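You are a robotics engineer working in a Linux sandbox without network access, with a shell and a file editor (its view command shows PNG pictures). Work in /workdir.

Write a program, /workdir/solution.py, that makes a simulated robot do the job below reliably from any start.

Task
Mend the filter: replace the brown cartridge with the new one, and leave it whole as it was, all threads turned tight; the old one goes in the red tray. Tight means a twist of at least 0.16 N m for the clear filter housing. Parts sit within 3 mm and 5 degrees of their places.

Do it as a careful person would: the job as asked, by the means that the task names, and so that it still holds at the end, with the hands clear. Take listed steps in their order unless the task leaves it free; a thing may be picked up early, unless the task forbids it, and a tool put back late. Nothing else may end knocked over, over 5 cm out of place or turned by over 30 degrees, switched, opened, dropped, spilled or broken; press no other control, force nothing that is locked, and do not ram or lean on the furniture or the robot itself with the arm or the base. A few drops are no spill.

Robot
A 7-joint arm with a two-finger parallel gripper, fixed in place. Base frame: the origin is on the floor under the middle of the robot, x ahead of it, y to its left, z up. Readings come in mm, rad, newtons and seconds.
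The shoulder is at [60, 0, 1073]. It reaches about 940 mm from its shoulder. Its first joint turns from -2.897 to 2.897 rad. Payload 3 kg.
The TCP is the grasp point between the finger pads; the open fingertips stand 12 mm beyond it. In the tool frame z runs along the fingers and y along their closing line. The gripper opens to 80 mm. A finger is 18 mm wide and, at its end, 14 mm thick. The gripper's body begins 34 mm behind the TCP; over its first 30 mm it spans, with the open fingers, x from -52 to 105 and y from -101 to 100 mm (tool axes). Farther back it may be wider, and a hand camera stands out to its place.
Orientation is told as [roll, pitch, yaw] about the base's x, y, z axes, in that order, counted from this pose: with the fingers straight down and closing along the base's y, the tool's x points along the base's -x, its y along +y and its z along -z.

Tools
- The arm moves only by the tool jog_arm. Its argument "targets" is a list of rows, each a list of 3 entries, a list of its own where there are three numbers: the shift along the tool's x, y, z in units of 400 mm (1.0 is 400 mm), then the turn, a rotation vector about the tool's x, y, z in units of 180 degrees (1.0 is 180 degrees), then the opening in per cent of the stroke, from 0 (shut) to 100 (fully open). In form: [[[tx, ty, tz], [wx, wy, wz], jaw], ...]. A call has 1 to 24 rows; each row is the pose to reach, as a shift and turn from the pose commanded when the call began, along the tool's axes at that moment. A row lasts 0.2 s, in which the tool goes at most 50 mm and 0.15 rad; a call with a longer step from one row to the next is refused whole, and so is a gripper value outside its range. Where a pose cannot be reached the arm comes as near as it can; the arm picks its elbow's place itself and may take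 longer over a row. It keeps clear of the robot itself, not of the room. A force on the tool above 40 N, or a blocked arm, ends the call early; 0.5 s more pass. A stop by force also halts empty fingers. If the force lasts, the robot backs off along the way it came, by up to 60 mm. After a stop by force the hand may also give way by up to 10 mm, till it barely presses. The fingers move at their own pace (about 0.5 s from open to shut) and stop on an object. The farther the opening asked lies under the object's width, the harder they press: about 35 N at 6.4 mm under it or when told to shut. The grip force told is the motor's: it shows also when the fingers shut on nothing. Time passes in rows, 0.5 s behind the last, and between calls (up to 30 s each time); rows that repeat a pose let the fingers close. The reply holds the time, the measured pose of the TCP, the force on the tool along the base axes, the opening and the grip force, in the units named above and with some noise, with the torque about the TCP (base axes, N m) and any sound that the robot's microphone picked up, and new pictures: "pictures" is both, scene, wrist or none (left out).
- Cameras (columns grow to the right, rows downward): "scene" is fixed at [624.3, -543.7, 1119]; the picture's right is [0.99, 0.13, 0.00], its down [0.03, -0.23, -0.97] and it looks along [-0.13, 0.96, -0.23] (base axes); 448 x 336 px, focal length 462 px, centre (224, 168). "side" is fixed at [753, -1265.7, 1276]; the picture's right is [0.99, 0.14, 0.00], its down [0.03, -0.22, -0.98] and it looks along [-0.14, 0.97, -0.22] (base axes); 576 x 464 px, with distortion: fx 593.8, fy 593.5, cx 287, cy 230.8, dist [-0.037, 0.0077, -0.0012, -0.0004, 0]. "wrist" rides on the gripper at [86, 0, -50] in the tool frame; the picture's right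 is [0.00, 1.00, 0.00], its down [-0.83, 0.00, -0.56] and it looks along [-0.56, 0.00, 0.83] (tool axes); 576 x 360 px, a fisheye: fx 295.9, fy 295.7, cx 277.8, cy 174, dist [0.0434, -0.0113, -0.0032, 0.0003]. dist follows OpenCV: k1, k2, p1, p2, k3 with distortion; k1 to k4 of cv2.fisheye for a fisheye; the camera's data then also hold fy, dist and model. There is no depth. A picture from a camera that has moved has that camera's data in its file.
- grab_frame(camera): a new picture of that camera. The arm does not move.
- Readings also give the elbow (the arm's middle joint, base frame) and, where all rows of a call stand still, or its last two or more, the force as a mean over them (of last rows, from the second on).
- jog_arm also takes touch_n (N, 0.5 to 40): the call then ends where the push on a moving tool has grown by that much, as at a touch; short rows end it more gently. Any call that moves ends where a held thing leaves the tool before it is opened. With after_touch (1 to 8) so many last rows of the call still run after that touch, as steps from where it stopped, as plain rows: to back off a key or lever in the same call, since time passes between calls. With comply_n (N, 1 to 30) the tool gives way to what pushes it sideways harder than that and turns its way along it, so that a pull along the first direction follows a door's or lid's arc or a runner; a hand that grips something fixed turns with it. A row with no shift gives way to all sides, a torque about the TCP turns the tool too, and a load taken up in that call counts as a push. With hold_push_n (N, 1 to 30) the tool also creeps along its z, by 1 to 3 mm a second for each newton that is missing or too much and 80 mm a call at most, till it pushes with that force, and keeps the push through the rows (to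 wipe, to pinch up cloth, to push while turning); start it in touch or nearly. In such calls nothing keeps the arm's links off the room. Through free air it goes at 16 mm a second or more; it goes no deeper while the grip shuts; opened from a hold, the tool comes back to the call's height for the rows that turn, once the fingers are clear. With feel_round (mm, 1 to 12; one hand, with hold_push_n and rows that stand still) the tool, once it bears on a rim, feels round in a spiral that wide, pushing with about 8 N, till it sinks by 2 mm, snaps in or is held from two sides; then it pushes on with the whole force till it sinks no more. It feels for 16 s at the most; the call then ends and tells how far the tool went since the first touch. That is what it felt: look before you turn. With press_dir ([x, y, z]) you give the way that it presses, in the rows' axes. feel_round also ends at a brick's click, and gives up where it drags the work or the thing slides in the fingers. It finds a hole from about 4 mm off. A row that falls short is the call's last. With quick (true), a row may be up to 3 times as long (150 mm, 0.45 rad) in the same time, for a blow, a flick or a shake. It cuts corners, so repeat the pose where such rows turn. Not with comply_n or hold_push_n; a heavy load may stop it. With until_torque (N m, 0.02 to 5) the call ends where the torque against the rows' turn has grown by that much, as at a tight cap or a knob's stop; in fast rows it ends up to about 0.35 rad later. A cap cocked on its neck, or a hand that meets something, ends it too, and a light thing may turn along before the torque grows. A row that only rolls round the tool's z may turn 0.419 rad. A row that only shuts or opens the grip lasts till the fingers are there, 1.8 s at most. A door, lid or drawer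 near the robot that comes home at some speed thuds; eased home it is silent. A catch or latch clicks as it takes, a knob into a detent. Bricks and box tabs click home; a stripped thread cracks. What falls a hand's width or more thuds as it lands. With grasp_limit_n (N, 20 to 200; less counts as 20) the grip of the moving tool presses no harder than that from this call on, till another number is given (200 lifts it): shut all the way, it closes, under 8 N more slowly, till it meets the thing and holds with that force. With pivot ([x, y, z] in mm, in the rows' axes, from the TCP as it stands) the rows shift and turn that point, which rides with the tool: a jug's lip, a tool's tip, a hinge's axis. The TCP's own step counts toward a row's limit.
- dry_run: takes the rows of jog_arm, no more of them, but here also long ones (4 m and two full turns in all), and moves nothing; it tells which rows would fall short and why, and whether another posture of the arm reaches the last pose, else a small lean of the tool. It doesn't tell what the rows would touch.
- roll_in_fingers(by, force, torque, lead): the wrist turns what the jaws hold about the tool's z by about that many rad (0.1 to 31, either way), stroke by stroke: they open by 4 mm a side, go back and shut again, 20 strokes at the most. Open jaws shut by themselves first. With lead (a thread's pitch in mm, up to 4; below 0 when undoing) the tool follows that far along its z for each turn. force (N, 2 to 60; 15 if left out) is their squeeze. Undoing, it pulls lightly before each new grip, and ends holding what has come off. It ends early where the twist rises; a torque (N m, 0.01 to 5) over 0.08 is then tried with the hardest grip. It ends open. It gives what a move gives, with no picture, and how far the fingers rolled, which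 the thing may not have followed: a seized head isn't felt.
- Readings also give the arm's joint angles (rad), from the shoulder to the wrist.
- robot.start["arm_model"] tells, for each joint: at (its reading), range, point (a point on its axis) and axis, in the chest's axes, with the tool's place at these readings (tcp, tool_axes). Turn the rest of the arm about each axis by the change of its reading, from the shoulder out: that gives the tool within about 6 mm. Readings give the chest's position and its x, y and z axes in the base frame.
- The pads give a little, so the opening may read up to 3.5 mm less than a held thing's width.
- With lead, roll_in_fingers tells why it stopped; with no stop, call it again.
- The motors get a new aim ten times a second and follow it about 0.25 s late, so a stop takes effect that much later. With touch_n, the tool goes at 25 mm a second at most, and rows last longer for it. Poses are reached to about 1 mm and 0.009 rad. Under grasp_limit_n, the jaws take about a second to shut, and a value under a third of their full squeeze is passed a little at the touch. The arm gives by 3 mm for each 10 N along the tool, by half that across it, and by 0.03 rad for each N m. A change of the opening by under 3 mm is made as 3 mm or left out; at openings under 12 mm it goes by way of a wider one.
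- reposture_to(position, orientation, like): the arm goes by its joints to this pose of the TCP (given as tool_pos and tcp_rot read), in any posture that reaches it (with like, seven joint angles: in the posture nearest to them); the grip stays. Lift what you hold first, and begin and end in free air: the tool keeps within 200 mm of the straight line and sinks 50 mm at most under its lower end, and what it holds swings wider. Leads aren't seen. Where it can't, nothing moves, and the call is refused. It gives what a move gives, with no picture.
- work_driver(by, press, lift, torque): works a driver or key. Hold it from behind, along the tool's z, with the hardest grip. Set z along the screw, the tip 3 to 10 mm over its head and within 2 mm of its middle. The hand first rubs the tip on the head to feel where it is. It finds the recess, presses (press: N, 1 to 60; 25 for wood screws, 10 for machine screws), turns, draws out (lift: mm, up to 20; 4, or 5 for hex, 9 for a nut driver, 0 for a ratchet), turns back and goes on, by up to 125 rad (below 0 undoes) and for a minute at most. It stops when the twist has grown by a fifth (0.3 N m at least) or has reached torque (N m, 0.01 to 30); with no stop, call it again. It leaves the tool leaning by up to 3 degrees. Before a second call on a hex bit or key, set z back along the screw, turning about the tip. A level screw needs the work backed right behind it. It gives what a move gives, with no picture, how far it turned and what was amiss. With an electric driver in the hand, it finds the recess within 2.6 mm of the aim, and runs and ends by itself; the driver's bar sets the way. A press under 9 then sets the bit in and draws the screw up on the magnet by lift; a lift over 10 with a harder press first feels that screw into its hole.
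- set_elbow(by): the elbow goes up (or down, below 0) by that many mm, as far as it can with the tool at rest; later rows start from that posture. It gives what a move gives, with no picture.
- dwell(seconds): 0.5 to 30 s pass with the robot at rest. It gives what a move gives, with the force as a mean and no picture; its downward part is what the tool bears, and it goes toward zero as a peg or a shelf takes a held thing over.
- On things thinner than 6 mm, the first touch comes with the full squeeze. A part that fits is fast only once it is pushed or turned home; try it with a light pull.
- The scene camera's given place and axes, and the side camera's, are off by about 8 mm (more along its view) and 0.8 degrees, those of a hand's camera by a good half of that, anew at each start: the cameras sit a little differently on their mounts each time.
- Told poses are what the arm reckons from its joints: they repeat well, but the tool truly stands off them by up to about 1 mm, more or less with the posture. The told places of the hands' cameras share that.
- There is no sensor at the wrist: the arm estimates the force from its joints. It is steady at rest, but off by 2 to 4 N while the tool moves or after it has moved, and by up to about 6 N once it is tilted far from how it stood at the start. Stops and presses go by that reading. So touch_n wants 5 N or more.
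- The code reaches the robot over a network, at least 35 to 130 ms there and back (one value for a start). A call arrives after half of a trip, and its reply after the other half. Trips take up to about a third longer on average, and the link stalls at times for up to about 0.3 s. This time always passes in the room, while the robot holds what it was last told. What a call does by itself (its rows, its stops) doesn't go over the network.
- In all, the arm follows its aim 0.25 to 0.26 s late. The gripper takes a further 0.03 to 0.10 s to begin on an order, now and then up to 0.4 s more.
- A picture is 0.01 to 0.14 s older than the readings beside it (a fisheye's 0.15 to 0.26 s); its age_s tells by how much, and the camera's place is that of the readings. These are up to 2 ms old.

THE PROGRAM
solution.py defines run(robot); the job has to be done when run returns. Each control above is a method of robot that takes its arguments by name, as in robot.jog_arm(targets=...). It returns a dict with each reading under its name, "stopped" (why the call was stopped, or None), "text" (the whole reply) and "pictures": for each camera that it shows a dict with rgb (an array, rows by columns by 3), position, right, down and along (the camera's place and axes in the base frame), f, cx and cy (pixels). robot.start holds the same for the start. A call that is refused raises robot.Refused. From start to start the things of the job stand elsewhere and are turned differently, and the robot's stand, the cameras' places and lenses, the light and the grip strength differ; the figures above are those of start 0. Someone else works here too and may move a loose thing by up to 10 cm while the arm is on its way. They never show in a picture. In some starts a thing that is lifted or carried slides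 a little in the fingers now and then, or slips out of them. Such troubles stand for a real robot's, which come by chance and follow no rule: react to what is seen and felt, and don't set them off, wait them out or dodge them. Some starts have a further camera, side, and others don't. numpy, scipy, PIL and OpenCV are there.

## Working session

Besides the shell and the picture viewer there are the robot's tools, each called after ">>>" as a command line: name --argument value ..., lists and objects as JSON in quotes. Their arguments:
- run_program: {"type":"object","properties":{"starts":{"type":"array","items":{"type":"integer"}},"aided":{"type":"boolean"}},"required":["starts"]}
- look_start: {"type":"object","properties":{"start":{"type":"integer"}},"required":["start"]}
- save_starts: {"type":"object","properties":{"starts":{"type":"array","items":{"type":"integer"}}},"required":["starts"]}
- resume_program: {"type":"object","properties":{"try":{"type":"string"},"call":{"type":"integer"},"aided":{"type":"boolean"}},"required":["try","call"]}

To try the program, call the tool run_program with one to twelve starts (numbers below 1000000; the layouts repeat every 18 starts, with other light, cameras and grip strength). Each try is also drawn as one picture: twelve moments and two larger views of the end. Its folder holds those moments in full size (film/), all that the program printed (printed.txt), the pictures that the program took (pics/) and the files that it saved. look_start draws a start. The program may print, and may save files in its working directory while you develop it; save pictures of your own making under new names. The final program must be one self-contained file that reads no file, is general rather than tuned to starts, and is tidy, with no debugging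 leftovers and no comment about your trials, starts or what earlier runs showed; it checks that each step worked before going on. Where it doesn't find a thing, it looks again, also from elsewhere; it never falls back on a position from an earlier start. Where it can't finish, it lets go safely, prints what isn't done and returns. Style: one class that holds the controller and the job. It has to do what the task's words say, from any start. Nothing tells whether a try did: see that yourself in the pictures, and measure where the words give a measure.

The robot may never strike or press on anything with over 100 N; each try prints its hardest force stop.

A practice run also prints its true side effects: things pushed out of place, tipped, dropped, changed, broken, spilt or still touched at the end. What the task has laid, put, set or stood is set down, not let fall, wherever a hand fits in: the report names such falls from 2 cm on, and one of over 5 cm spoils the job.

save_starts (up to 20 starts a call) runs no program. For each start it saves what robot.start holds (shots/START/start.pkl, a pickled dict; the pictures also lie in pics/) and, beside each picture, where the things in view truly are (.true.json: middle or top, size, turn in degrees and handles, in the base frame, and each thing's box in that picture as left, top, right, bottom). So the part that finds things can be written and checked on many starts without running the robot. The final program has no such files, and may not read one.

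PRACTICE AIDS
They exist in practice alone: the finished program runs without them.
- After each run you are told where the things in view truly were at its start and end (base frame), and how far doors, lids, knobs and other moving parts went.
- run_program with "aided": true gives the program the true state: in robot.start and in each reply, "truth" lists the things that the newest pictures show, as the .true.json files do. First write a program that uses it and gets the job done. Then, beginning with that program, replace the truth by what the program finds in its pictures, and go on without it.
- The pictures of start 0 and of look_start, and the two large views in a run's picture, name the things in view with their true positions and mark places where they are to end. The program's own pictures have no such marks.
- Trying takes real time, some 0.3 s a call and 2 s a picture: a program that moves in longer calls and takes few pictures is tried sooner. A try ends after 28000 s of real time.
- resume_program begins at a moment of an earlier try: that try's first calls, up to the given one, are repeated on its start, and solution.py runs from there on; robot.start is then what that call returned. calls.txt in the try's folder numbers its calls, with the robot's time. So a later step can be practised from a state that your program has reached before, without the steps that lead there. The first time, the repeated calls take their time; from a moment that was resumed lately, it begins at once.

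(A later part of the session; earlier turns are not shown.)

```bash
cd /workdir && sed -n 1,420p src/e_robot.py
```

```text
# ---------------------------------------------------------------- the robot and its job

class Setback(Exception):
    """A step did not work out. The job goes on from whatever a new look shows."""


class FilterMender:
    def __init__(self, robot):
        self.robot, self.reading = robot, robot.start
        self.aim = self.measured()  # the best guess at the commanded position and rotation
        self.opening = 80.0
        self.cast, self.mount = (0.0, 0.0), np.zeros(6)
        self.things, self.edges, self.spout = {}, None, None
        self.held = None  # in the tool's axes
        self.ends_unknown = set()
        self.engaged = THREAD  # how far the housing is screwed on
        self.calibrated = self.unsure = self.tight = False
        self.setbacks = 0  # since the last part was handled as meant
        self.chance = np.random.default_rng(0)

    # ------------------------------------------------------------ moving

    def measured(self):
        rotation = Rotation.from_euler("xyz", self.reading["tcp_rot"]).as_matrix() @ np.diag([-1.0, 1.0, -1.0])
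        return np.array(self.reading["tool_pos"], float), rotation

    def pose(self):
        position, rotation = self.aim
        rough = bearing(position) - self.reading["joint angles"][6]
        heading = rough + wrapped(heading_of(rotation[:, 1]) - np.pi / 2 - rough)
        return np.array([*position, heading, np.arctan2(rotation[:, 2] @ flat(heading), -rotation[2, 2])])

    def jog(self, shifts, turns, **options):
        """Runs rows given in mm and rad along the tool's axes. Returns whether the robot stopped them."""
        rows = [[(shift / 400).tolist(), (turn / np.pi).tolist(), self.opening / 0.8] for shift, turn in zip(shifts, turns)]
        self.reading = self.robot.jog_arm(targets=rows, **options)
        stopped = self.reading["stopped"]
        (position, rotation), (aimed_position, aimed_rotation) = self.measured(), self.aim
        lag = aimed_position + aimed_rotation @ shifts[-1] - position
        twist = (Rotation.from_matrix(rotation.T @ aimed_rotation) * Rotation.from_rotvec(turns[-1])).as_rotvec()
        self.aim = position, rotation
        if self.held and not self.grips(self.held.name):
            name, self.held = self.held.name, None
            self.things.pop(name)
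            raise Setback(f"the {name} slipped out of the fingers")
        if stopped and (not options or "left the tool" in stopped):
            raise Setback(stopped)
        if stopped or "hold_push_n" in options:
            return True
        if np.linalg.norm(lag) > 12 or np.linalg.norm(twist) > 0.1:
            raise Setback("the arm fell short of a pose")
        self.aim = (position + 0.6 * np.clip(lag, -1, 1),
                    rotation @ Rotation.from_rotvec(0.6 * np.clip(twist, -0.008, 0.008)).as_matrix())
        return False

    def stay(self, rows, **options):
        self.jog(np.zeros((rows, 3)), np.zeros((rows, 3)), **options)

    def set_opening(self, opening):
        self.opening = opening
        self.stay(3)

    def grips(self, name):
        return abs(self.reading["grip_width"] - 2 * SHAPES[name][0].radius + 1) < 5

    def move(self, *goals, step=None, **options):
        """Goes straight from goal to goal, gently with a load. Returns whether a touch ended it."""
        poses, start = [], self.pose()
        for goal in goals:
            if abs(goal - start).max() > 1e-6:
                poses += [*path(start, goal, step or (12.0 if self.held else 36.0)), goal]
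            start = goal
        for first in range(0, len(poses), 22):
            rows, (position, rotation) = within_reach(np.array(poses[first:first + 22])), self.aim
            turns = Rotation.from_matrix(rotation.T @ rotation_of(rows)).as_rotvec()
            if self.jog((rows[:, :3] - position) @ rotation, turns, **options):
                return True
        return False

    def rise_to(self, height):
        """Takes the empty hand straight up, and bends the elbow again if it has come to be straight."""
        self.move(self.pose() + max(height - self.pose()[2], 0) * RISE)
        if self.reading["joint angles"][3] < 0.6:
            heading = float(bearing(self.pose()))
            self.reading = self.robot.reposture_to(position=(SHOULDER + 480 * flat(heading) + 50 * UP).tolist(),
                                                   orientation=[0, 0, heading], like=[heading, 0, 0, 2.1, 0, 1.1, 0])
            self.aim = self.measured()

    def travel(self, goal):
        """Goes up, across and down to a pose; with a load, no higher than the things on the way call for."""
        start = self.pose()
        way = np.vstack([start, path(start, goal, 12)])
        way[:, 2] = min(start[2], goal[2]) if self.held else max(min(start[2], goal[2]), self.level() + 195)
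        for _ in range(40):
            low = self.clearance(within_reach(way), self.opening, self.held) < (CLEARANCE if self.held else 15)
            if not low.any():
                break
            way[low, 2] += 8
        way[[0, -1], 2] = np.maximum(way[[0, -1], 2], [start[2], goal[2]])
        heights = np.minimum(np.maximum.accumulate(way[:, 2]), np.maximum.accumulate(way[::-1, 2])[::-1])
        corners = [(0, heights[0])]
        for i in np.flatnonzero(np.diff(heights)):
            at = i + (heights[i + 1] < heights[i])
            corners += [(at, heights[i]), (at, heights[i + 1])]
        corners.append((-1, heights[-1]))
        self.move(*[way[i] + (height - way[i, 2]) * RISE for i, height in corners], goal)

    def turn(self, angle, step, pull=0.0, **options):
        """Rolls the hand along the housing's thread, tightening above 0, and `pull` mm higher than the thread leads
        it. Returns how far it got."""
        before = self.pose()[3]
        angles = np.append(np.linspace(0, angle, int(abs(angle) / step) + 2)[1:], angle)[:, None]
        self.jog((LEAD * angles - pull) * UP, angles * UP, **options)
        turned = before - self.pose()[3]
        self.engaged += turned
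        self.centre_foot()
        return turned

    def centre_foot(self):
        """Shut jaws centre the hand on the cap: corrects the foot's place along their line."""
        position, rotation = self.measured()
        line, foot = rotation[:, 1] * (1, 1, 0), self.things["foot"]
        foot.base += line * (line @ (position - foot.base))

    # ------------------------------------------------------------ the room

    def level(self):
        return self.things["mat"].base[2]

    def ground(self, points):
        """The height of what a thing would rest on."""
        heights = self.level() - MAT_THICKNESS * (beyond(self.things["mat"], points) > 0)
        if "tray" in self.things:
            tray = self.things["tray"]
            heights = np.where(beyond(tray, points) < 0, tray.base[2] - TRAY_DEPTH, heights)
        if "foot" in self.things:
            foot = self.things["foot"].base
            on_foot = np.linalg.norm((points - foot)[..., :2], axis=-1) < FOOT_TOP.radius
            heights = np.where(on_foot, foot[2] + FOOT_TOP.high, heights)
        return heights

    def margin(self, points):
        """How far points lie inside the table's edge."""
        return -(points[..., :2] @ self.edges[:, :2].T + self.edges[:, 2]).max(-1)

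    def spots(self, centre, radius, step):
        points = grid(centre, radius, step).reshape(-1, 3)
        points[:, 2] = self.ground(points)
        return points[self.margin(points) > 0]

    def others(self, name):
        """The things that stand about, besides the one named and the one held."""
        skipped = (name, "mat", self.held and self.held.name)
        return [item for item in self.things.values() if item.name not in skipped]

    def obstacles(self, name=None):
        points = [surface_of(item) for item in self.others(name)]
        if "foot" in self.things and self.spout is not None:
            points.append(self.things["foot"].base + self.spout + 3 * UP)
        return np.concatenate(points) if points else np.array([SHOULDER])

    def clearance(self, poses, opening, held=None, target=None):
        """For each pose, how far the hand and what it holds stay from the ground and from all things but `target`."""
        rotations = rotation_of(poses)
        local = (self.obstacles(target) - poses[:, None, :3]) @ rotations
        gaps = []
        if held:
            middles, slants = poses[:, 2] + rotations[:, 2] @ middle_of(held), abs(rotations[:, 2] @ held.axis)
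            sag = half_length(held.shape) * slants + held.shape[0].radius * np.sqrt(np.maximum(1 - slants ** 2, 0))
            gaps += [distance_to(held, local).min(1), middles - sag - self.level()]
        local[..., 1] = abs(local[..., 1])
        for low, high in hand_boxes(opening):
            gaps.append(np.linalg.norm(np.maximum(np.maximum(low - local, local - high), 0), axis=-1).min(1))
            corners = np.array([[x, y, high[2]] for x in (low[0], high[0]) for y in (-high[1], high[1])])
            corners = poses[:, None, :3] + corners @ rotations.transpose(0, 2, 1)
            gaps.append(2 * (corners[..., 2] - self.ground(corners)).min(1))
        return np.min(gaps, 0)

    def cost(self, poses, name):
        """How ill poses serve to take or leave the thing named; infinite where they won't do. After setbacks, chance
        has a say, so that the same try isn't made over and over."""
        costs = np.maximum(strain(poses), strain(poses + 80 * RISE))
        possible = np.isfinite(costs)
        if possible.any():
            gaps = self.clearance(poses[possible], OPENING[name], target=name)
            costs[possible] += np.where(gaps > 3, 2 * ramp(gaps, 28, 3), np.inf)
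        return costs + max(self.setbacks - 1, 0) * self.chance.random(len(poses))

    def seat(self, name):
        """A part as it sits on the foot."""
        undone = (THREAD - np.clip(self.engaged, 0, THREAD)) * LEAD if name == HOUSING else 0.0
        return thing(name, self.things["foot"].base + (SEAT[name] + undone) * UP)

    def seated(self, name):
        if name not in self.things or "foot" not in self.things:
            return False
        item = self.things[name]
        return item.axis[2] > 0.99 and np.linalg.norm(item.base - self.seat(name).base) < 6

    def binned(self):
        if OLD not in self.things or "tray" not in self.things:
            return False
        old, tray = self.things[OLD], self.things["tray"]
        ends = np.array([old.base, 2 * middle_of(old) - old.base])
        return beyond(tray, ends).max() < 0 and ends[:, 2].min() < tray.base[2] + 5

    # ------------------------------------------------------------ looking

    def view(self, picture):
        view = view_of(picture, self.cast, self.mount)
        mask_hand(view, *self.measured(), self.reading["grip_width"])
        return view

    def look(self):
        self.stay(1)
        return self.view(self.robot.grab_frame(camera="wrist")["pictures"]["wrist"])

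    def viewpoint(self, target, distance, heading, lean):
        """The pose that comes nearest to seeing a point from `distance`, leaning from straight down towards `heading`."""
        twists = HEADINGS[0] + 0.1, HEADINGS[1] - 0.1
        twist = np.clip(wrapped(heading - bearing(target) - np.mean(twists)) + np.mean(twists), *twists)
        pose = poses_of(target, bearing(target) + twist, lean - 0.42)
        pose[:3] -= distance * (np.sin(lean) * flat(pose[3]) - np.cos(lean) * UP) + rotation_of(pose) @ CAMERA
        for _ in range(30):
            pose = within_reach(pose, STRETCH - 20)
            if self.clearance(pose[None], self.opening)[0] > 30:
                break
            pose[2] += 15
        pose[3] = bearing(pose) + np.clip(pose[3] - bearing(pose), *twists)
        return pose

    def look_from(self, pose):
        self.travel(pose)
        return self.look()

    def survey(self, shift=0.0, distance=480.0):
        """Three views of the table from high up, aimed `shift` along the mat from its middle."""
        mat = self.things["mat"]
        ahead = np.cross(UP, mat.axis)
        ahead *= np.sign(ahead @ (mat.base - SHOULDER))
        targets = {side: mat.base + (shift + 75 * side) * np.cross(UP, ahead) - 30 * ahead for side in (-1, 0, 1)}
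        return [self.look_from(self.viewpoint(target, distance, heading_of(ahead) - side / 2, 0.35))
                for side, target in targets.items()]

    def blockers(self, name):
        """What may hide the thing named."""
        items = self.others(name) + ([in_room(self.held, *self.measured())] if self.held else [])
        return [item for item in items if not isinstance(item.shape, Plate)]

    def note(self, item, views, least):
        """Notes the exact pose of a thing if its likeness is high enough. Returns whether it is."""
        if item.score > least:
            (self.things[item.name],), _ = fit([item], [freedom_of(item, 2.0, 0.02)], views, self.blockers(item.name))
        return item.score > least

    def confirm(self, name, views, least=SEEN_AGAIN):
        """Whether the views show a thing where it is expected."""
        item = self.things[name]
        return self.note(track(item, freedom_of(item, 2.5), views, self.blockers(name)), views, least)

    def locate(self, name, views):
        """Searches the whole table for a thing. Returns whether it is there."""
        blockers, step = self.blockers(name), 10 if name in SEAT else SHAPES[name].width / 13
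        found = [search(name, self.spots(self.things["mat"].base, 620, step), views, blockers)]
        if name in SEAT and not (name == NEW and self.seated(OLD) or name == OLD and self.seated(NEW)):
            found.append(track(self.seat(name), freedom_of(self.seat(name), 1.0), views, blockers))
        seen = self.note(max(found, key=lambda item: item.score), views, SEEN)
        if seen and name in (NEW, HOUSING) and not self.seated(name):
            self.ends_unknown.add(name)
        return seen

    def tell_ends(self, name):
        """Looks at one end of a thing, to learn which way round it is."""
        item, options = self.things[name], []
        for sign in (np.sign(item.axis[2]),) if stands(item) else (-1, 1):
            face = middle_of(item) + sign * half_length(item.shape) * item.axis
            heading = bearing(face) if stands(item) else heading_of(-sign * item.axis)
            for swing in (0.0, -0.5, 0.5):
                pose = self.viewpoint(face, 230, heading + swing, 0.6 if stands(item) else 0.9)
                eye = pose[:3] + rotation_of(pose) @ CAMERA
                hides = any(hidden(face[None], eye, other.shape, other.base, other.axis)[0] for other in self.blockers(name))
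                options.append((strain(pose) + 5 * hides - 4 * sign * unit(eye - face) @ item.axis, sign, pose))
        _, sign, pose = min(options, key=lambda option: option[0])
        view = self.look_from(pose)
        if not self.confirm(name, [view]):
            raise Setback(f"the {name} is not where it was")
        item = self.things[name]
        reach = half_length(item.shape) * item.axis
        if shows_opening(item, middle_of(item) + sign * reach, view) == (sign > 0):
            self.things[name] = thing(name, middle_of(item) + reach, -item.axis)
        self.ends_unknown.discard(name)

    def measure_held(self, view):
        """Measures the held thing anew if the view clearly shows that it has slid or swung in the fingers."""
        position, rotation = self.measured()
        item, (x, y, _) = in_room(self.held, position, rotation), rotation.T
        lever = middle_of(item) - position
        swings = [np.append(np.cross(pivot, lever), np.cross(pivot, item.axis)) for pivot in (y, x)]
        freedom = np.array([[*(-3 * UP), 0, 0, 0], 0.035 * swings[0], 0.012 * swings[1],
                            [*(1.5 * x), 0, 0, 0], [*(0.4 * y), 0, 0, 0]])
        strict, guesses = SimpleNamespace(**{**vars(view), "contrasts": (0.04, 0.6)}), []
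        for amounts in product((0, 2.5, 5), (-6, -3, 0, 3, 6)):
            guesses.append(climb(thing(item.name, *moved(item, freedom[:2], amounts)), freedom, [strict], (5, 4, 3, 2.5)))
            guesses[-1].score -= 0.004 * np.abs(amounts).sum()
        best = max(guesses, key=lambda guess: guess.score)
        if best.score > max(0.58, climb(item, 0.25 * freedom, [strict], (3, 2.5)).score + 0.15):
            (best,), _ = fit([best], [freedom], [view])
            self.held = in_tool(best, position, rotation)

    def follow_foot(self, views):
        """Finds the foot again, and takes the parts that sit on it along."""
        if self.confirm("foot", views, SEEN):
            return
        riders, old = [name for name in SEAT if self.seated(name)], self.things.pop("foot")
        top = search("foot's top", self.spots(old.base, 200, 10), views)
        self.things["foot"] = thing("foot", top.base) if top.score > SEEN_AGAIN else old
        self.things.update({name: self.seat(name) for name in riders})
        self.confirm("foot", views)
        self.spout = spout_of(views, self.things["foot"])

    def find_missing(self):
        """Searches from other sides for the things whose places are still not known."""
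        for shift in (220.0, -220.0):
            missing = [name for name in ("tray", HOUSING, NEW, OLD) if name not in self.things]
            views = self.survey(shift, 420.0) if missing else []
            for name in missing:
                self.locate(name, views)

    def review(self):
        """Looks over the whole table and finds every thing anew."""
        self.set_opening(min(self.reading["grip_width"] + 24, 80.0))
        self.rise_to(self.level() + 215)
        self.opening = 80.0
        views = self.survey(30.0 * (self.setbacks % 3))
        self.follow_foot(views)
        for name in ("tray", HOUSING, NEW, OLD):
            covered = name in (NEW, OLD) and self.seated(name) and self.seated(HOUSING)
            if name in self.things and not covered and not self.confirm(name, views, SEEN):
                del self.things[name]
            if name not in self.things:
                self.locate(name, views)
        self.find_missing()
        self.unsure = False

    def first_views(self):
        """The pictures of the start or, if they have led nowhere, a look around."""
        if not self.setbacks:
            return [self.view(picture) if name == "wrist" else view_of(picture)
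                    for name, picture in self.robot.start["pictures"].items()]
        views, self.opening = [], 80.0
        self.rise_to(SHOULDER[2] + 80)
        for heading in np.linspace(-1.2, 1.2, 5) + self.chance.uniform(-0.3, 0.3):
            self.move(poses_of(SHOULDER + 430 * flat(heading) + 80 * UP, heading, 0.3))
            views.append(self.look())
        return views

    def get_bearings(self):
        """Finds the mat and the things, and measures the table's height and the wrist camera's mount."""
        self.things = {"mat": locate_mat(self.first_views(), SHOULDER, 1100, np.arange(500, 1000, 25))}
        if not self.things["mat"].score:
            raise Setback("the mat is not to be seen")
        views = self.survey()
        mat = locate_mat(views, self.things["mat"].base, 600, self.level() + np.arange(-140, 141, 14))
        self.cast = cast_of(views[1], mat)
        for view in views:
            view.colours = colour_maps(view.tones, self.cast)
        self.things["mat"] = mat = climb(mat, freedom_of(mat, 12, 10), views, (16, 12, 8, 6, 5))
        self.edges = table_edges(views, mat)
        self.locate("leaflet", views)
        closed = search("closed filter", self.spots(mat.base, 400, 10), views)
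        if closed.score < SEEN:
            raise Setback("the filter is not to be seen")

        self.note_filter(closed)
        above = poses_of(closed.base + 225 * UP, bearing(closed.base), 0.0)
        views += [self.look_from(above + (0, 0, 0, twist, 0)) for twist in (-1.4, 2.8, 0.7)]
        closed = climb(closed, freedom_of(closed, 4, 5), views[3:], (10, 8, 6))
        (closed,), self.mount = fit([closed], [freedom_of(closed, 8, 10)], views, mount=self.mount,
                                    reaches=(14, 12, 10, 8, 6, 4))
        mat.base[2] = closed.base[2] = self.feel_top(closed) - closed.shape[-1].high
        mat = climb(mat, freedom_of(mat, 12, 0.01), views, (16, 12, 8, 6, 4))
        (closed, mat), self.mount = fit([closed, mat], [freedom_of(closed, 4, 0.01), freedom_of(mat, 8, 0.01)], views,
                                        mount=self.mount, reaches=(10, 8, 6, 4, 3, 2))
        self.things = {"mat": mat}
        self.note_filter(closed)
        self.spout = spout_of(views, self.things["foot"])
        for name in ("leaflet", "tray", NEW):
            self.locate(name, views[:3])
        self.calibrated, self.unsure, self.setbacks = True, False, 0
        self.find_missing()

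    def note_filter(self, closed):
        self.things["foot"] = thing("foot", closed.base)
        self.things.update({name: self.seat(name) for name in (OLD, HOUSING)})

    def feel_top(self, item):
        """The height of a thing's top, by a light touch with the fingertips."""
        above = poses_of(item.base + (item.shape[-1].high + FINGER[0][0] + 25) * UP, self.pose()[3], 0.0)
        self.move(above)
        self.set_opening(20.0)
        if not self.move(above - 50 * RISE, step=2.5, touch_n=6):
            raise Setback("the housing's top is not where it was seen")
        height = self.measured()[0][2] - FINGER[0][0]
        self.move(above)
        self.set_opening(80.0)
        return height

    # ------------------------------------------------------------ taking and leaving

    def free_places(self, name, axes, count=25):
        """The best places for a thing to rest with its axis along one of `axes`: near by, on even ground, well clear
        of the other things and of the table's edge. Each carries its drawback as `score`."""
        item, obstacles, places = self.things[name], self.obstacles(name), []
        half, radius = half_length(item.shape), item.shape[0].radius
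        for spot in self.spots(self.things["mat"].base, 390, 26):
            for axis in axes:
                upright = abs(axis[2]) > 0.5
                place = thing(name, spot + (half if upright else radius) * UP - half * axis, axis)
```

```bash
cd /workdir && sed -n 420,700p src/e_robot.py
```

```text
                place = thing(name, spot + (half if upright else radius) * UP - half * axis, axis)
                even = spot[2] <= self.level() and abs(beyond(self.things["mat"], spot)) > (radius if upright else half) + 12
                room, margin = distance_to(place, obstacles).min(), self.margin(spot)
                if even and room > 25 and margin > 70:
                    place.score = (np.linalg.norm((spot - item.base)[:2]) / 150 + 4 * ramp(room, 110, 25) ** 2
                                   + 2 * ramp(margin, 200, 70))
                    places.append(place)
        return sorted(places, key=lambda place: place.score)[:count]

    def best_placing(self, held, goals, heading):
        """Cost, pose and goal of the best way to leave a held thing at one of the goals."""
        best = np.inf, None, None
        for goal in goals:
            if goal.score < best[0]:
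                poses = placings(held, goal, headings_for(goal))
                costs = goal.score + self.cost(poses, held.name) + 0.1 * abs(poses[:, 3] - heading)
                if costs.min() < best[0]:
                    best = costs.min(), poses[costs.argmin()], goal
        return best

    def best_grip(self, name, goals):
        """The best pose to take a thing in, so that it can be left at one of the goals; None if there is none."""
        item = self.things[name]
        tilts = np.array([0, 0.15, 0.3, 0.45, 0.6, 0.7, 0.8])
        grips = grip_on(item, headings_for(item)[:, None], np.append(tilts, -tilts[1:])).reshape(-1, 5)
        costs, best, tried = self.cost(grips, name), (np.inf, None), set()
        for row in np.argsort(costs):
            held = in_tool(item, grips[row, :3], rotation_of(grips[row]))
            way = tuple(held.axis.round(1))
            if costs[row] < best[0] and way not in tried:
                tried.add(way)
                total = costs[row] + self.best_placing(held, goals, grips[row, 3])[0]
                best = (total, grips[row]) if total < best[0] else best
        return best[1]

    def approach(self, name, heading, tilt):
        """Brings the open fingers around a thing, looking on the way that it is still there."""
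        self.opening = OPENING[name]
        item = self.things[name]
        self.travel(grip_on(item, heading, tilt) + 55 * RISE)
        for _ in range(2):
            if not self.confirm(name, [self.look()]) or np.linalg.norm(self.things[name].base - item.base) > 12:
                raise Setback(f"the {name} is not where it was")
            grip = grip_on(self.things[name], heading, tilt)
            if self.pose()[2] > grip[2] + 10:
                self.move(grip + 40 * RISE)
            if self.move(grip, step=5, touch_n=9) and self.pose()[2] > grip[2] + 5:
                raise Setback(f"the hand met something on its way to the {name}")

    def close_on(self, name):
        self.set_opening(0.0)
        if not self.grips(name):
            raise Setback(f"the fingers missed the {name}")
        self.held = in_tool(self.things[name], *self.measured())

    def let_go(self):
        self.things[self.held.name] = in_room(self.held, *self.measured())
        opening, self.held = OPENING[self.held.name], None
        self.set_opening(opening)

    def lower(self, goal):
        """Lowers the held thing till it bears on something. Returns how far above its goal it then is."""
        pose = self.pose()
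        pose[2] -= in_room(self.held, *self.measured()).base[2] - goal.base[2]
        touched = self.pose()[2] > pose[2] + 10 and self.move(pose + 8 * RISE, step=4, touch_n=7)
        if not (touched or self.move(pose - 10 * RISE, step=1.5, touch_n=6)):
            raise Setback(f"nothing bears the {goal.name} where it should rest")
        return self.measured()[0][2] - pose[2]

    def set_down(self, goal, on_foot):
        """Sets the held thing down and lets go. Where it bears too early on the foot, it feels round for its way."""
        before, height = np.inf, self.lower(goal)
        while on_foot and SNAG[goal.name] < height < before - 1:
            self.stay(2, hold_push_n=8, feel_round=5, press_dir=(-self.aim[1][2]).tolist())
            before, height = height, self.lower(goal)
        if height > 12:
            raise Setback(f"the {goal.name} does not go down into its place")
        self.let_go()
        self.things[goal.name] = thing(goal.name, goal.base, goal.axis)

    def carry(self, goals, support=None):
        """Brings the held thing to the best of the goals, sets it down there and checks how it stands. `support`
        names the thing that the goals lie on, if that is loose."""
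        name = self.held.name
        _, pose, goal = self.best_placing(self.held, goals, self.pose()[3])
        if pose is None:
            raise Setback(f"there is no way to set the {name} down")
        hover = (CLEARANCE + 2 + PASSES_OVER.get((name, support), 0.0)) * RISE
        view = self.look_from(pose + hover)
        self.measure_held(view)
        if support:
            before = self.things[support].base
            if not self.confirm(support, [view]):
                raise Setback(f"the {support} is not where it was")
            goal = thing(name, goal.base + self.things[support].base - before, goal.axis)
        self.move(placings(self.held, goal, pose[3]) + hover)
        self.set_down(goal, support == "foot")
        self.move(self.pose() + 55 * RISE, step=25)
        if not self.confirm(name, [self.look()]):
            raise Setback(f"the {name} did not stay as it was set down")

    def bring(self, name, goals, support=None):
        """Takes a thing to one of the goals. Returns False if no single grip can do that."""
        grip = self.best_grip(name, goals)
        if grip is None:
            return False
        self.approach(name, *grip[3:])
        self.close_on(name)
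        self.carry(goals, support)
        self.setbacks = 0
        return True

    def stand_up(self, name):
        """Stands a thing on its open end; where one grip can't, lays it down first so that the next can."""
        if self.bring(name, self.free_places(name, [UP])):
            return
        places = self.free_places(name, flat(bearing(self.things[name].base) + np.pi + np.array([-0.8, 0, 0.8])), 150)
        for place in places:
            headings = headings_for(place)
            place.score += self.cost(grip_on(place, headings, -0.7 * flat(headings) @ place.axis), name).min()
        if not self.bring(name, sorted(places, key=lambda place: place.score)[:25]):
            raise Setback(f"the {name} lies where the hand can't take it")

    def free_hand(self, nearby=True):
        """Sets the held thing down: at a free place nearby, or else right where it is."""
        name = self.held.name
        self.things[name] = in_room(self.held, *self.measured())
        if nearby and not (name == HOUSING and self.seated(name)):
            self.carry(self.free_places(name, [UP, -UP, *flat(self.pose()[3] + np.array([0, np.pi]))], 100))
        else:
            pose = self.pose()
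            self.move(pose - (pose[2] - self.level()) * RISE, step=3, touch_n=6)
            self.let_go()
            del self.things[name]

    # ------------------------------------------------------------ the thread

    def grip_cap(self, twist):
        """Grips the cap of the housing on the foot, with the wrist at `twist`."""
        self.things[HOUSING] = self.seat(HOUSING)
        grip = grip_on(self.things[HOUSING], bearing(self.things["foot"].base) + twist, 0.0)
        if np.linalg.norm(grip[:3] - self.pose()[:3]) > 6:
            self.approach(HOUSING, *grip[3:])
        else:
            angles = np.linspace(0, self.pose()[3] - grip[3], 12)[1:, None]
            self.jog(0 * angles * UP, angles * UP)
        self.move(grip)
        self.close_on(HOUSING)
        self.centre_foot()

    def comes_off(self):
        """Pulls lightly on the gripped housing. Returns whether it comes free of the thread."""
        free = self.pose() + 15 * RISE
        for _ in range(3):
            height = self.pose()[2]
            if not self.move(free, step=1.5, touch_n=7):
                self.engaged = 0.0
                return True
            if self.pose()[2] < height + 2:
                break
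        return False

    def take_housing_off(self):
        """Unscrews the housing and stands it aside. It is turned back only while the thread holds it, and with a light
        pull once it is slack, because at the thread's very start it would take the foot along."""
        places = self.free_places(HOUSING, [UP])
        self.grip_cap(-1.0)
        for strokes in range(10):
            if self.comes_off():
                self.carry(places)
                self.setbacks = 0
                return
            if strokes:
                self.let_go()
                self.grip_cap(-1.0)
            self.turn(-STROKE, 0.3, pull=1.5 * (self.engaged < THREAD - 1))
        self.let_go()
        raise Setback("the housing does not come off")

    def tighten(self, twists):
        """One stroke: a free run as far as the thread is known to be slack, then small steps that add their twists to
        the list. Returns whether the housing is tight."""
        free_run = min(STROKE, THREAD - 0.8 - self.engaged)
        turned = self.turn(free_run, 0.2, until_torque=0.4) if free_run > 0.1 else 0.0
        for _ in range(int((STROKE - turned) / 0.03) if turned < STROKE - 0.1 else 0):
            self.turn(0.03, 0.04)
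            twists.append(self.reading["ft_torque"][2])
            if twists[-1] > HARD_STOP or np.mean(twists[-8:]) > SEAL_TWIST:
                return True
        return False

    def screw_housing_on(self):
        """Turns the housing tight. Checks that the thread takes, and that the housing ends all the way down."""
        twists, firm = [0.0] * 8, False
        while not firm and self.engaged < THREAD + STROKE:
            self.grip_cap(3.0)
            firm = self.tighten(twists)
            if self.engaged < 1.5 * STROKE and self.comes_off():
                self.set_down(self.seat(HOUSING), True)
                raise Setback("the thread did not take")
            self.let_go()
        self.move(self.pose() + 45 * RISE, step=25)
        closed = thing("closed filter", self.things["foot"].base)
        self.tight = firm and self.feel_top(closed) < closed.base[2] + closed.shape[-1].high + 2
        if not self.tight:
            self.take_housing_off()
            raise Setback("the housing did not go down tight")
        self.unsure = True

    # ------------------------------------------------------------ the job

    def bin_old(self):
        tray, (half, radius) = self.things["tray"], (half_length(SHAPES[OLD]), SHAPES[OLD][0].radius)
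        floor = tray.base - TRAY_DEPTH * UP
        goals = [thing(OLD, floor), thing(OLD, floor + 2 * half * UP, -UP)]
        goals += [thing(OLD, floor + radius * UP - half * axis, axis, 0.5)
                  for axis in flat(heading_of(tray.axis) + np.pi / 4 + np.arange(4) * np.pi / 2)]
        if not self.bring(OLD, goals, "tray"):
            self.stand_up(OLD)

    def fit_part(self, name):
        if self.things[name].axis[2] < 0.97 or not self.bring(name, [self.seat(name)], "foot"):
            self.stand_up(name)

    def next_step(self):
        """Does what comes next. Returns False when nothing more can be done."""
        found = set(self.things)
        if self.held:
            self.free_hand(self.setbacks < 3)
        elif not self.calibrated:
            self.get_bearings()
        elif self.unsure:
            self.review()
        elif self.ends_unknown & found:
            self.tell_ends(min(self.ends_unknown & found))
        elif self.seated(OLD) and NEW in found and self.things[NEW].axis[2] < 0.97:
            self.stand_up(NEW)
        elif self.seated(HOUSING) and not self.seated(NEW):
            if not {NEW, "tray"} <= found:
                return False
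            self.take_housing_off()
        elif {OLD, "tray"} <= found and not self.binned():
            self.bin_old()
        elif NEW in found and not self.seated(NEW) and not self.seated(OLD):
            self.fit_part(NEW)
        elif HOUSING in found and self.seated(NEW) and not self.seated(HOUSING):
            self.fit_part(HOUSING)
        elif self.seated(HOUSING) and not self.tight:
            self.screw_housing_on()
        else:
            return False
        return True

    def withdraw(self):
        """Lets go safely and takes the hand clear of the things."""
        try:
            if self.held:
                self.free_hand(nearby=False)
            self.set_opening(80.0)
            self.rise_to(SHOULDER[2])
        except (Setback, self.robot.Refused) as setback:
            print(f"The hand could not be taken clear: {setback}.")

    def mend(self):
        for _ in range(80):
            try:
                if self.setbacks > 6 or not self.next_step():
                    break
            except (Setback, self.robot.Refused) as setback:
                print(f"Setback: {setback}.")
                self.setbacks, self.unsure = self.setbacks + 1, True
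        self.withdraw()
        results = {"put the brown cartridge in the tray": self.binned(), "fit the new cartridge": self.seated(NEW),
                   "screw the housing on tight": self.tight and self.seated(HOUSING)}
        undone = [part for part, done in results.items() if not done]
        print(f"Not done: {'; '.join(undone)}." if undone else "The filter is mended.")


def run(robot):
    FilterMender(robot).mend()
```

```bash
cd /workdir && cat src/b_vision.py
```

```text
# ---------------------------------------------------------------- geometry

def unit(v):
    return v / (np.linalg.norm(v, axis=-1, keepdims=True) + 1e-9)


def dot(a, b):
    return np.einsum("...i,...i->...", a, b)


def ramp(x, low, high):
    return np.clip((x - low) / (high - low), 0.0, 1.0)


def flat(heading):
    """The level unit vector(s) of a heading."""
    return np.stack([np.cos(heading), np.sin(heading), np.zeros_like(heading)], -1)


def heading_of(v):
    return float(np.arctan2(v[1], v[0]))


def thing(name, base, axis=UP, score=0.0):
    return SimpleNamespace(name=name, shape=SHAPES[name], base=np.array(base, float), axis=np.array(axis, float),
                           score=score)


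def half_length(shape):
    """How far a thing's middle lies from its base, along its axis."""
    return 0.0 if isinstance(shape, Plate) else shape[-1].high / 2


def middle_of(item):
    return item.base + half_length(item.shape) * item.axis


def stands(item):
    """Whether a thing stands on one of its ends."""
    return abs(item.axis[2]) > 0.97


def distance_to(item, points):
    """How far points lie from a round thing."""
    offset = points - middle_of(item)
    height = offset @ item.axis
    radius = np.sqrt(np.maximum(dot(offset, offset) - height ** 2, 0))
    return np.hypot(np.maximum(radius - item.shape[0].radius, 0), np.maximum(abs(height) - half_length(item.shape), 0))


def ring_about(axis, count):
    """Unit vectors, evenly spread, at right angles to an axis."""
    side, angles = unit(np.cross(axis, [0.1, 0.2, 1.0])), np.arange(count)[:, None] * 2 * np.pi / count
    return np.cos(angles) * side + np.sin(angles) * np.cross(axis, side)


def moved(item, freedom, amounts):
    """Bases and axes of a thing after it went by `amounts` along the rows of `freedom` (shift, change of axis).

    A round thing swings about its middle."""
    change = amounts @ freedom
    axis = unit(item.axis + change[..., 3:])
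    return item.base + change[..., :3] + half_length(item.shape) * (item.axis - axis), axis


def freedom_of(item, across, height=0.3):
    """The ways in which a thing at rest may be off, one row for each, scaled by how much."""
    rows = [[across, 0, 0, 0, 0, 0], [0, across, 0, 0, 0, 0], [0, 0, height, 0, 0, 0]]
    if not stands(item):
        side = unit(np.cross(UP, item.axis))
        if isinstance(item.shape, Plate):
            rows.append([0, 0, 0, *(side * 2 * across / item.shape.length)])
        else:
            rows[2][2] = max(height, across / 2)
            rows += [[0, 0, 0, *(side * across / 40)], [0, 0, 0, *(np.cross(item.axis, side) * across / 70)]]
    return np.array(rows, float)


# ---------------------------------------------------------------- pictures

def mounted(view, mount):
    """Place and axes of a view's camera, corrected by the six numbers of its mount."""
    return view.told_eye + view.told_axes @ mount[:3], view.told_axes @ Rotation.from_rotvec(mount[3:]).as_matrix()


def project(view, points, camera=None):
    eye, axes = camera or (view.eye, view.axes)
    local = (points - eye) @ axes
    radius = np.hypot(local[..., 0], local[..., 1]) + 1e-9
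    angle = np.minimum(np.arctan2(radius, local[..., 2]), 1.4)
    if view.fisheye:
        k, square = view.dist, angle * angle
        spread = angle * (1 + square * (k[0] + square * (k[1] + square * (k[2] + square * k[3]))))
    else:
        slope = np.tan(angle)
        square = np.minimum(slope * slope, 1.0)
        spread = slope * (1 + square * (view.dist[0] + square * view.dist[1]))
    return local[..., :2] * (spread / radius)[..., None] * view.focal + view.centre


def sample(image, pixels):
    """Interpolated values of a picture at any array of pixels; 0 outside of it."""
    count = pixels.size // 2
    grid = np.zeros((count // 1000 + 1, 1000, 2), np.float32)
    grid.reshape(-1, 2)[:count] = pixels.reshape(-1, 2)
    values = cv2.remap(image, grid, None, cv2.INTER_LINEAR)
    return values.reshape(-1, *image.shape[2:])[:count].reshape(pixels.shape[:-1] + image.shape[2:])


def tones_of(rgb):
    """Lightness, red against blue, and green against both; all as logarithms."""
    red, green, blue = np.moveaxis(np.log(rgb + 8.0), -1, 0)
    return np.stack([(red + green + blue) / 3, red - blue, green - (red + blue) / 2], -1).astype(np.float32)


def colour_maps(tones, cast):
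    """For each colour's name, how well every pixel fits it (0 to 1), given the camera's colour cast."""
    warm, green = tones[..., 1] - cast[0], tones[..., 2] - cast[1]
    light = np.exp(tones[..., 0] - np.percentile(tones[::4, ::4, 0], 75))
    red = ramp(-green, 0.08, 0.18) * ramp(warm, 0.2, 0.4)
    grey = ramp(warm, -0.28, -0.14) * ramp(warm, 0.36, 0.18)
    dull = ramp(abs(warm) * light, 0.3, 0.17) * ramp(green, -0.4, -0.25)
    return {
        "red": red,
        "blue": ramp(warm, -0.08, -0.22),
        "wood": ramp(warm, 0.1, 0.25) * (1 - red) * ramp(light, 0.1, 0.2),
        "grey": grey * ramp(light, 0.15, 0.3),
        "white": ramp(abs(warm), 0.25, 0.12) * ramp(light, 0.4, 0.6),
        "pale": ramp(warm, -0.28, -0.14) * ramp(warm, 0.55, 0.35) * ramp(light, 0.08, 0.2),
        "black": dull * ramp(light, 0.85, 0.5),
        "olive": dull * ramp(light, 1.5, 1.1) * ramp(warm, -0.28, -0.14),
        "brown": ramp(warm, 0.05, 0.25) * ramp(light, 0.9, 0.6) * ramp(green, -0.4, -0.25),
        "clear": np.ones_like(warm),
    }


def view_of(picture, cast=(0.0, 0.0), mount=None):
    """A picture with its camera and colour maps. `usable` marks the pixels that show the table's side."""
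    rgb = cv2.GaussianBlur(np.asarray(picture["rgb"], np.float32), (0, 0), 0.7)
    usable = np.zeros(rgb.shape[:2], np.float32)
    usable[3:-3, 3:-3] = 1
    view = SimpleNamespace(
        rgb=rgb, tones=tones_of(rgb), usable=usable, contrasts=(0.04, 0.25), fisheye=picture.get("model") == "fisheye",
        told_eye=np.array(picture["position"], float),
        told_axes=np.array([picture["right"], picture["down"], picture["along"]], float).T,
        focal=np.array([picture["f"], picture.get("fy", picture["f"])]),
        centre=np.array([picture["cx"], picture["cy"]]) - 0.5, dist=picture.get("dist", (0, 0)))
    view.colours = colour_maps(view.tones, cast)
    view.eye, view.axes = mounted(view, np.zeros(6) if mount is None else mount)
    return view


def mask_hand(view, position, rotation, opening):
    """Takes the fingers and the gripper's body out of a wrist view."""
    for side in (-1, 1):
        for section in zip(FINGER, FINGER[1:]):
            corners = np.array([[x, side * (opening / 2 + y), z] for z, *ys in section for y in ys for x in (-11, 11)])
            hull = cv2.convexHull(np.int32(project(view, position + corners @ rotation.T).round()))
            cv2.fillConvexPoly(view.usable, hull, 0)
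    rows, columns = np.indices(view.usable.shape)
    view.usable[rows > view.centre[1] + 178 - 40 * ((columns - view.centre[0]) / view.focal[0]) ** 2] = 0


# ---------------------------------------------------------------- outlines

def plate_outline(plate, base, axis, eye, count):
    along = axis[:, None]
    across = np.cos(plate.lean) * np.cross(UP, along) + np.sin(plate.lean) * UP
    steps = np.linspace(-0.42, 0.42, 2 * count)[:, None]
    points, normals = [], []
    for out, reach, run, span in ((along, plate.length, across, plate.width), (across, plate.width, along, plate.length)):
        for sign in (-1, 1):
            edge = base[:, None] + sign * reach / 2 * out + steps * span * run
            wall_in_view = dot(eye - edge, sign * out) > 0
            points.append(edge - plate.height * wall_in_view[..., None] * UP)
            normals.append(np.broadcast_to(sign * out, edge.shape))
    points = np.concatenate(points, 1)
    return [(plate.colour, points, np.concatenate(normals, 1), np.full(points.shape[:2], plate.width / 2))]


def round_outline(pieces, base, axis, eye, count):
    base, axis = base[:, None], axis[:, None]
    eye_height = dot(eye - base, axis)[..., None]
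    towards = eye - base - eye_height * axis
    distance = np.linalg.norm(towards, axis=-1, keepdims=True) + 1e-6
    towards = towards / distance
    aside = np.cross(axis, towards)
    parts = []
    for piece in pieces:
        tangent = np.arccos(np.minimum(piece.radius / distance, 1.0))
        length = piece.high - piece.low
        slant = distance / np.hypot(distance, eye_height - piece.low - length / 2)
        points, normals, depths = [], [], []
        rungs = max(1, round(count * length / 60))
        heights = np.tile(piece.low + length * (np.arange(rungs) + 0.5) / rungs, 2)[:, None]
        radial = np.cos(tangent) * towards + np.repeat([-1, 1], rungs)[:, None] * np.sin(tangent) * aside
        points.append(base + heights * axis + piece.radius * radial)
        normals.append(radial)
        depths.append(np.broadcast_to(piece.radius * (slant[..., 0] > 0.15), radial.shape[:2]))
        face_in_view = [eye_height < piece.low, eye_height > piece.high]
        faces = sum(seen for seen, end in zip(face_in_view, piece.ends) if end not in (None, JOINT))
        depth = (length * slant / 2 + faces * piece.radius * np.sqrt(1 - slant ** 2))[..., 0]
        steps = np.linspace(-0.88, 0.88, round(count * (1.5 + piece.radius / 30)))[:, None]
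        for sign, height, end, seen in zip((-1, 1), (piece.low, piece.high), piece.ends, face_in_view):
            if end is None:
                continue
            bevel = 0.0 if end == JOINT else end
            angle = np.where(seen & (end != JOINT), np.pi + steps * (np.pi - tangent), steps * tangent)
            radial = np.cos(angle) * towards + np.sin(angle) * aside
            rim = base + (height - sign * bevel) * axis + (piece.radius - bevel) * radial
            normal = unit(np.cross(np.cross(axis, radial), rim - eye))
            outwards = sign * axis + (radial if end != JOINT else 0.0)
            normal *= np.sign(dot(normal, outwards))[..., None]
            points.append(rim + bevel * normal)
            normals.append(normal)
            depths.append(np.broadcast_to(depth, rim.shape[:2]))
        parts.append((piece.colour, *(np.concatenate(values, 1) for values in (points, normals, depths))))
    return parts


def outline(shape, base, axis, eye, count):
    """For many poses of a shape, piece by piece: its colour, points on its outline as seen from `eye`, the outward
    normals there, and how far inwards one stays on the piece (0 where the thing hides itself)."""
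    if isinstance(shape, Plate):
        return plate_outline(shape, base, axis, eye, count)
    parts = round_outline(shape, base, axis, eye, count)
    for piece, (_, points, _, depth) in zip(shape, parts):
        others = [other for other in shape if other is not piece]
        depth[hidden(points, eye, others, base[:, None], axis[:, None])] = 0
    return parts


def hidden(points, eye, pieces, base, axis):
    """Which points lie behind one of these opaque pieces."""
    height, rise = dot(points - base, axis), dot(eye - points, axis)
    rise = np.where(abs(rise) < 1e-6, 1e-6, rise)
    start, run = points - base - height[..., None] * axis, eye - points - rise[..., None] * axis
    a, b, c = dot(run, run) + 1e-9, dot(start, run), dot(start, start)
    behind = np.zeros(height.shape, bool)
    for piece in pieces:
        if piece.colour != "clear":
            first, last = (piece.low + 0.3 - height) / rise, (piece.high - 0.3 - height) / rise
            first, last = np.maximum(np.minimum(first, last), 0), np.minimum(np.maximum(first, last), 1)
            nearest = np.minimum(np.maximum(-b / a, first), last)
            behind |= (first < last) & (c + nearest * (2 * b + nearest * a) < (piece.radius - 0.3) ** 2)
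    return behind


def in_sight(view, points, blockers):
    seen = sample(view.usable, project(view, points)) > 0.99
    for blocker in blockers:
        seen &= ~hidden(points, view.eye, blocker.shape, blocker.base, blocker.axis)
    return seen


def likeness(shape, base, axis, views, gap, blockers=(), count=3):
    """For many poses, how well (0 to 1) the views show the shape: each piece is to have its colour just inside its
    outline, and another one `gap` outside."""
    support, weight, whole = 0.0, 0.0, 0.0
    for view in views:
        supports, weights = [], []
        for colour, points, normals, depth in outline(shape, base, axis, view.eye, count):
            inner = project(view, points - np.minimum(gap, depth)[..., None] * normals)
            outer = project(view, points + gap * normals)
            counts = np.minimum(depth / gap, 1) * (0.3 if colour == "clear" else 1.0)
            whole = whole + counts.sum(1) / len(views)
            counts *= in_sight(view, points, blockers) * (sample(view.usable, outer) > 0.99)
            contrast = np.linalg.norm((sample(view.tones, inner) - sample(view.tones, outer)) * (0.6, 1, 2), axis=-1)
            supports.append((counts * sample(view.colours[colour], inner) * ramp(contrast, *view.contrasts)).sum(1))
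            weights.append(counts.sum(1))
        support, weight = support + np.array(supports), weight + np.array(weights)
    shares = np.sqrt(weight)
    agreement = np.exp((shares * np.log(0.03 + 0.97 * support / (weight + 1e-6))).sum(0) / (shares.sum(0) + 1e-6))
    return agreement * ramp(weight.sum(0) / whole, 0.1, 0.6)


def climb(item, freedom, views, gaps, blockers=(), tries=120):
    """The likest pose near a thing's own, by a search that narrows along with `gaps`."""
    chance = np.random.default_rng(0)
    best, reach = np.zeros(len(freedom)), 1.0
    for gap in gaps:
        amounts = best + reach * chance.normal(size=(tries, len(freedom))) * chance.uniform(0.2, 1.2, (tries, 1))
        amounts[0] = best
        scores = likeness(item.shape, *moved(item, freedom, amounts), views, gap, blockers)
        scores *= np.exp(-0.004 * (amounts ** 2).sum(1))
        best, reach = amounts[np.argmax(scores)], reach * 0.62
    return thing(item.name, *moved(item, freedom, best), scores.max())


def track(item, freedom, views, blockers=()):
    """The likest pose near a thing's own; looks three times as far if there is no good match close by."""
    near = climb(item, freedom, views, (5, 4, 3, 2.5), blockers)
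    if near.score > 0.7:
        return near
    far = climb(item, 3 * freedom, views, (9, 7, 6, 5, 4, 3, 2.5), blockers, 300)
    return far if far.score > near.score + 0.1 else near


def edges_near(item, view, reach, blockers):
    """Points of a thing's outline, their normals in the picture, the edges found within `reach` pixels of them,
    and how far each is to be trusted."""
    offsets = np.arange(-reach - 2, reach + 2.1, 0.5)
    found = []
    for colour, points, normals, depth in outline(item.shape, item.base[None], item.axis[None], view.eye, 12):
        keep = (depth[0] > 0.8) & in_sight(view, points[0], blockers)
        if colour == "clear" or not keep.any():
            continue
        points = points[0][keep]
        pixels = project(view, points)
        normals = unit(project(view, points + 0.2 * normals[0][keep]) - pixels)
        lines = pixels[:, None] + offsets[:, None] * normals[:, None]
        profile, fits = sample(view.rgb, lines), sample(view.colours[colour], lines)
        slope = np.linalg.norm(profile[:, 3:-1] - profile[:, 1:-3], axis=-1) / (profile.mean((1, 2))[:, None] + 30)
        peaks = (slope[:, 1:-1] >= slope[:, :-2]) & (slope[:, 1:-1] > slope[:, 2:])
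        merit = np.sqrt(slope[:, 1:-1]) * (0.2 + fits[:, :-6]) * np.exp(-(offsets[3:-3] / reach) ** 2) * peaks
        rows, best = np.arange(len(points)), merit.argmax(1)
        before, peak, after = (slope[rows, best + k] for k in range(3))
        shift = offsets[3:-3][best] + 0.25 * np.clip((after - before) / (2 * peak - before - after + 1e-9), -1, 1)
        trust = ramp(peak, 0.04, 0.3) * (merit[rows, best] > 0) * (sample(view.usable, lines).min(1) > 0.99)
        found.append((points, normals, pixels + shift[:, None] * normals, trust))
    return [np.concatenate(values) for values in zip(*found)]


def fit(items, freedoms, views, blockers=(), mount=None, reaches=(4, 3, 2)):
    """Fits things to the edges in the views, by least squares. With `mount`, the wrist camera's mount is fitted
    along with them. Returns the things and the mount."""
    bounds = np.cumsum([0] + [len(freedom) for freedom in freedoms])
    mount_play = np.array([4.0, 4.0, 7.0, 0.008, 0.008, 0.008])

    def placed(x):
        return [thing(item.name, *moved(item, freedom, x[a:b]), item.score)
                for item, freedom, a, b in zip(items, freedoms, bounds, bounds[1:])]

    def cameras(x):
        return [(view.eye, view.axes) if mount is None else mounted(view, x[-6:] * mount_play) for view in views]

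    def misfits(x, now, matches):
        new, camera, values = placed(x), cameras(x), [x]
        swings = [Rotation.from_rotvec(np.cross(old.axis, item.axis)).as_matrix() for old, item in zip(now, new)]
        for i, j, points, normals, edges, trust in matches:
            points = new[i].base + (points - now[i].base) @ swings[i].T
            off = dot(project(views[j], points, camera[j]) - edges, normals) / 0.7
            values.append(trust * np.sign(off) * np.sqrt(np.log1p(off ** 2)))
        return np.concatenate(values)

    x = np.concatenate([np.zeros(bounds[-1]), [] if mount is None else mount / mount_play])
    for reach in reaches:
        now, matches = placed(x), []
        for i, item in enumerate(now):
            others = [other for other in (*now, *blockers) if other is not item and not isinstance(other.shape, Plate)]
            for j, view in enumerate(views):
                edges = edges_near(item, view, reach, others)
                if edges:
                    matches.append((i, j, *edges))
        x = least_squares(misfits, x, args=(now, matches), max_nfev=12).x
        for view, camera in zip(views, cameras(x)):
            view.eye, view.axes = camera
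    return placed(x), None if mount is None else x[-6:] * mount_play
```

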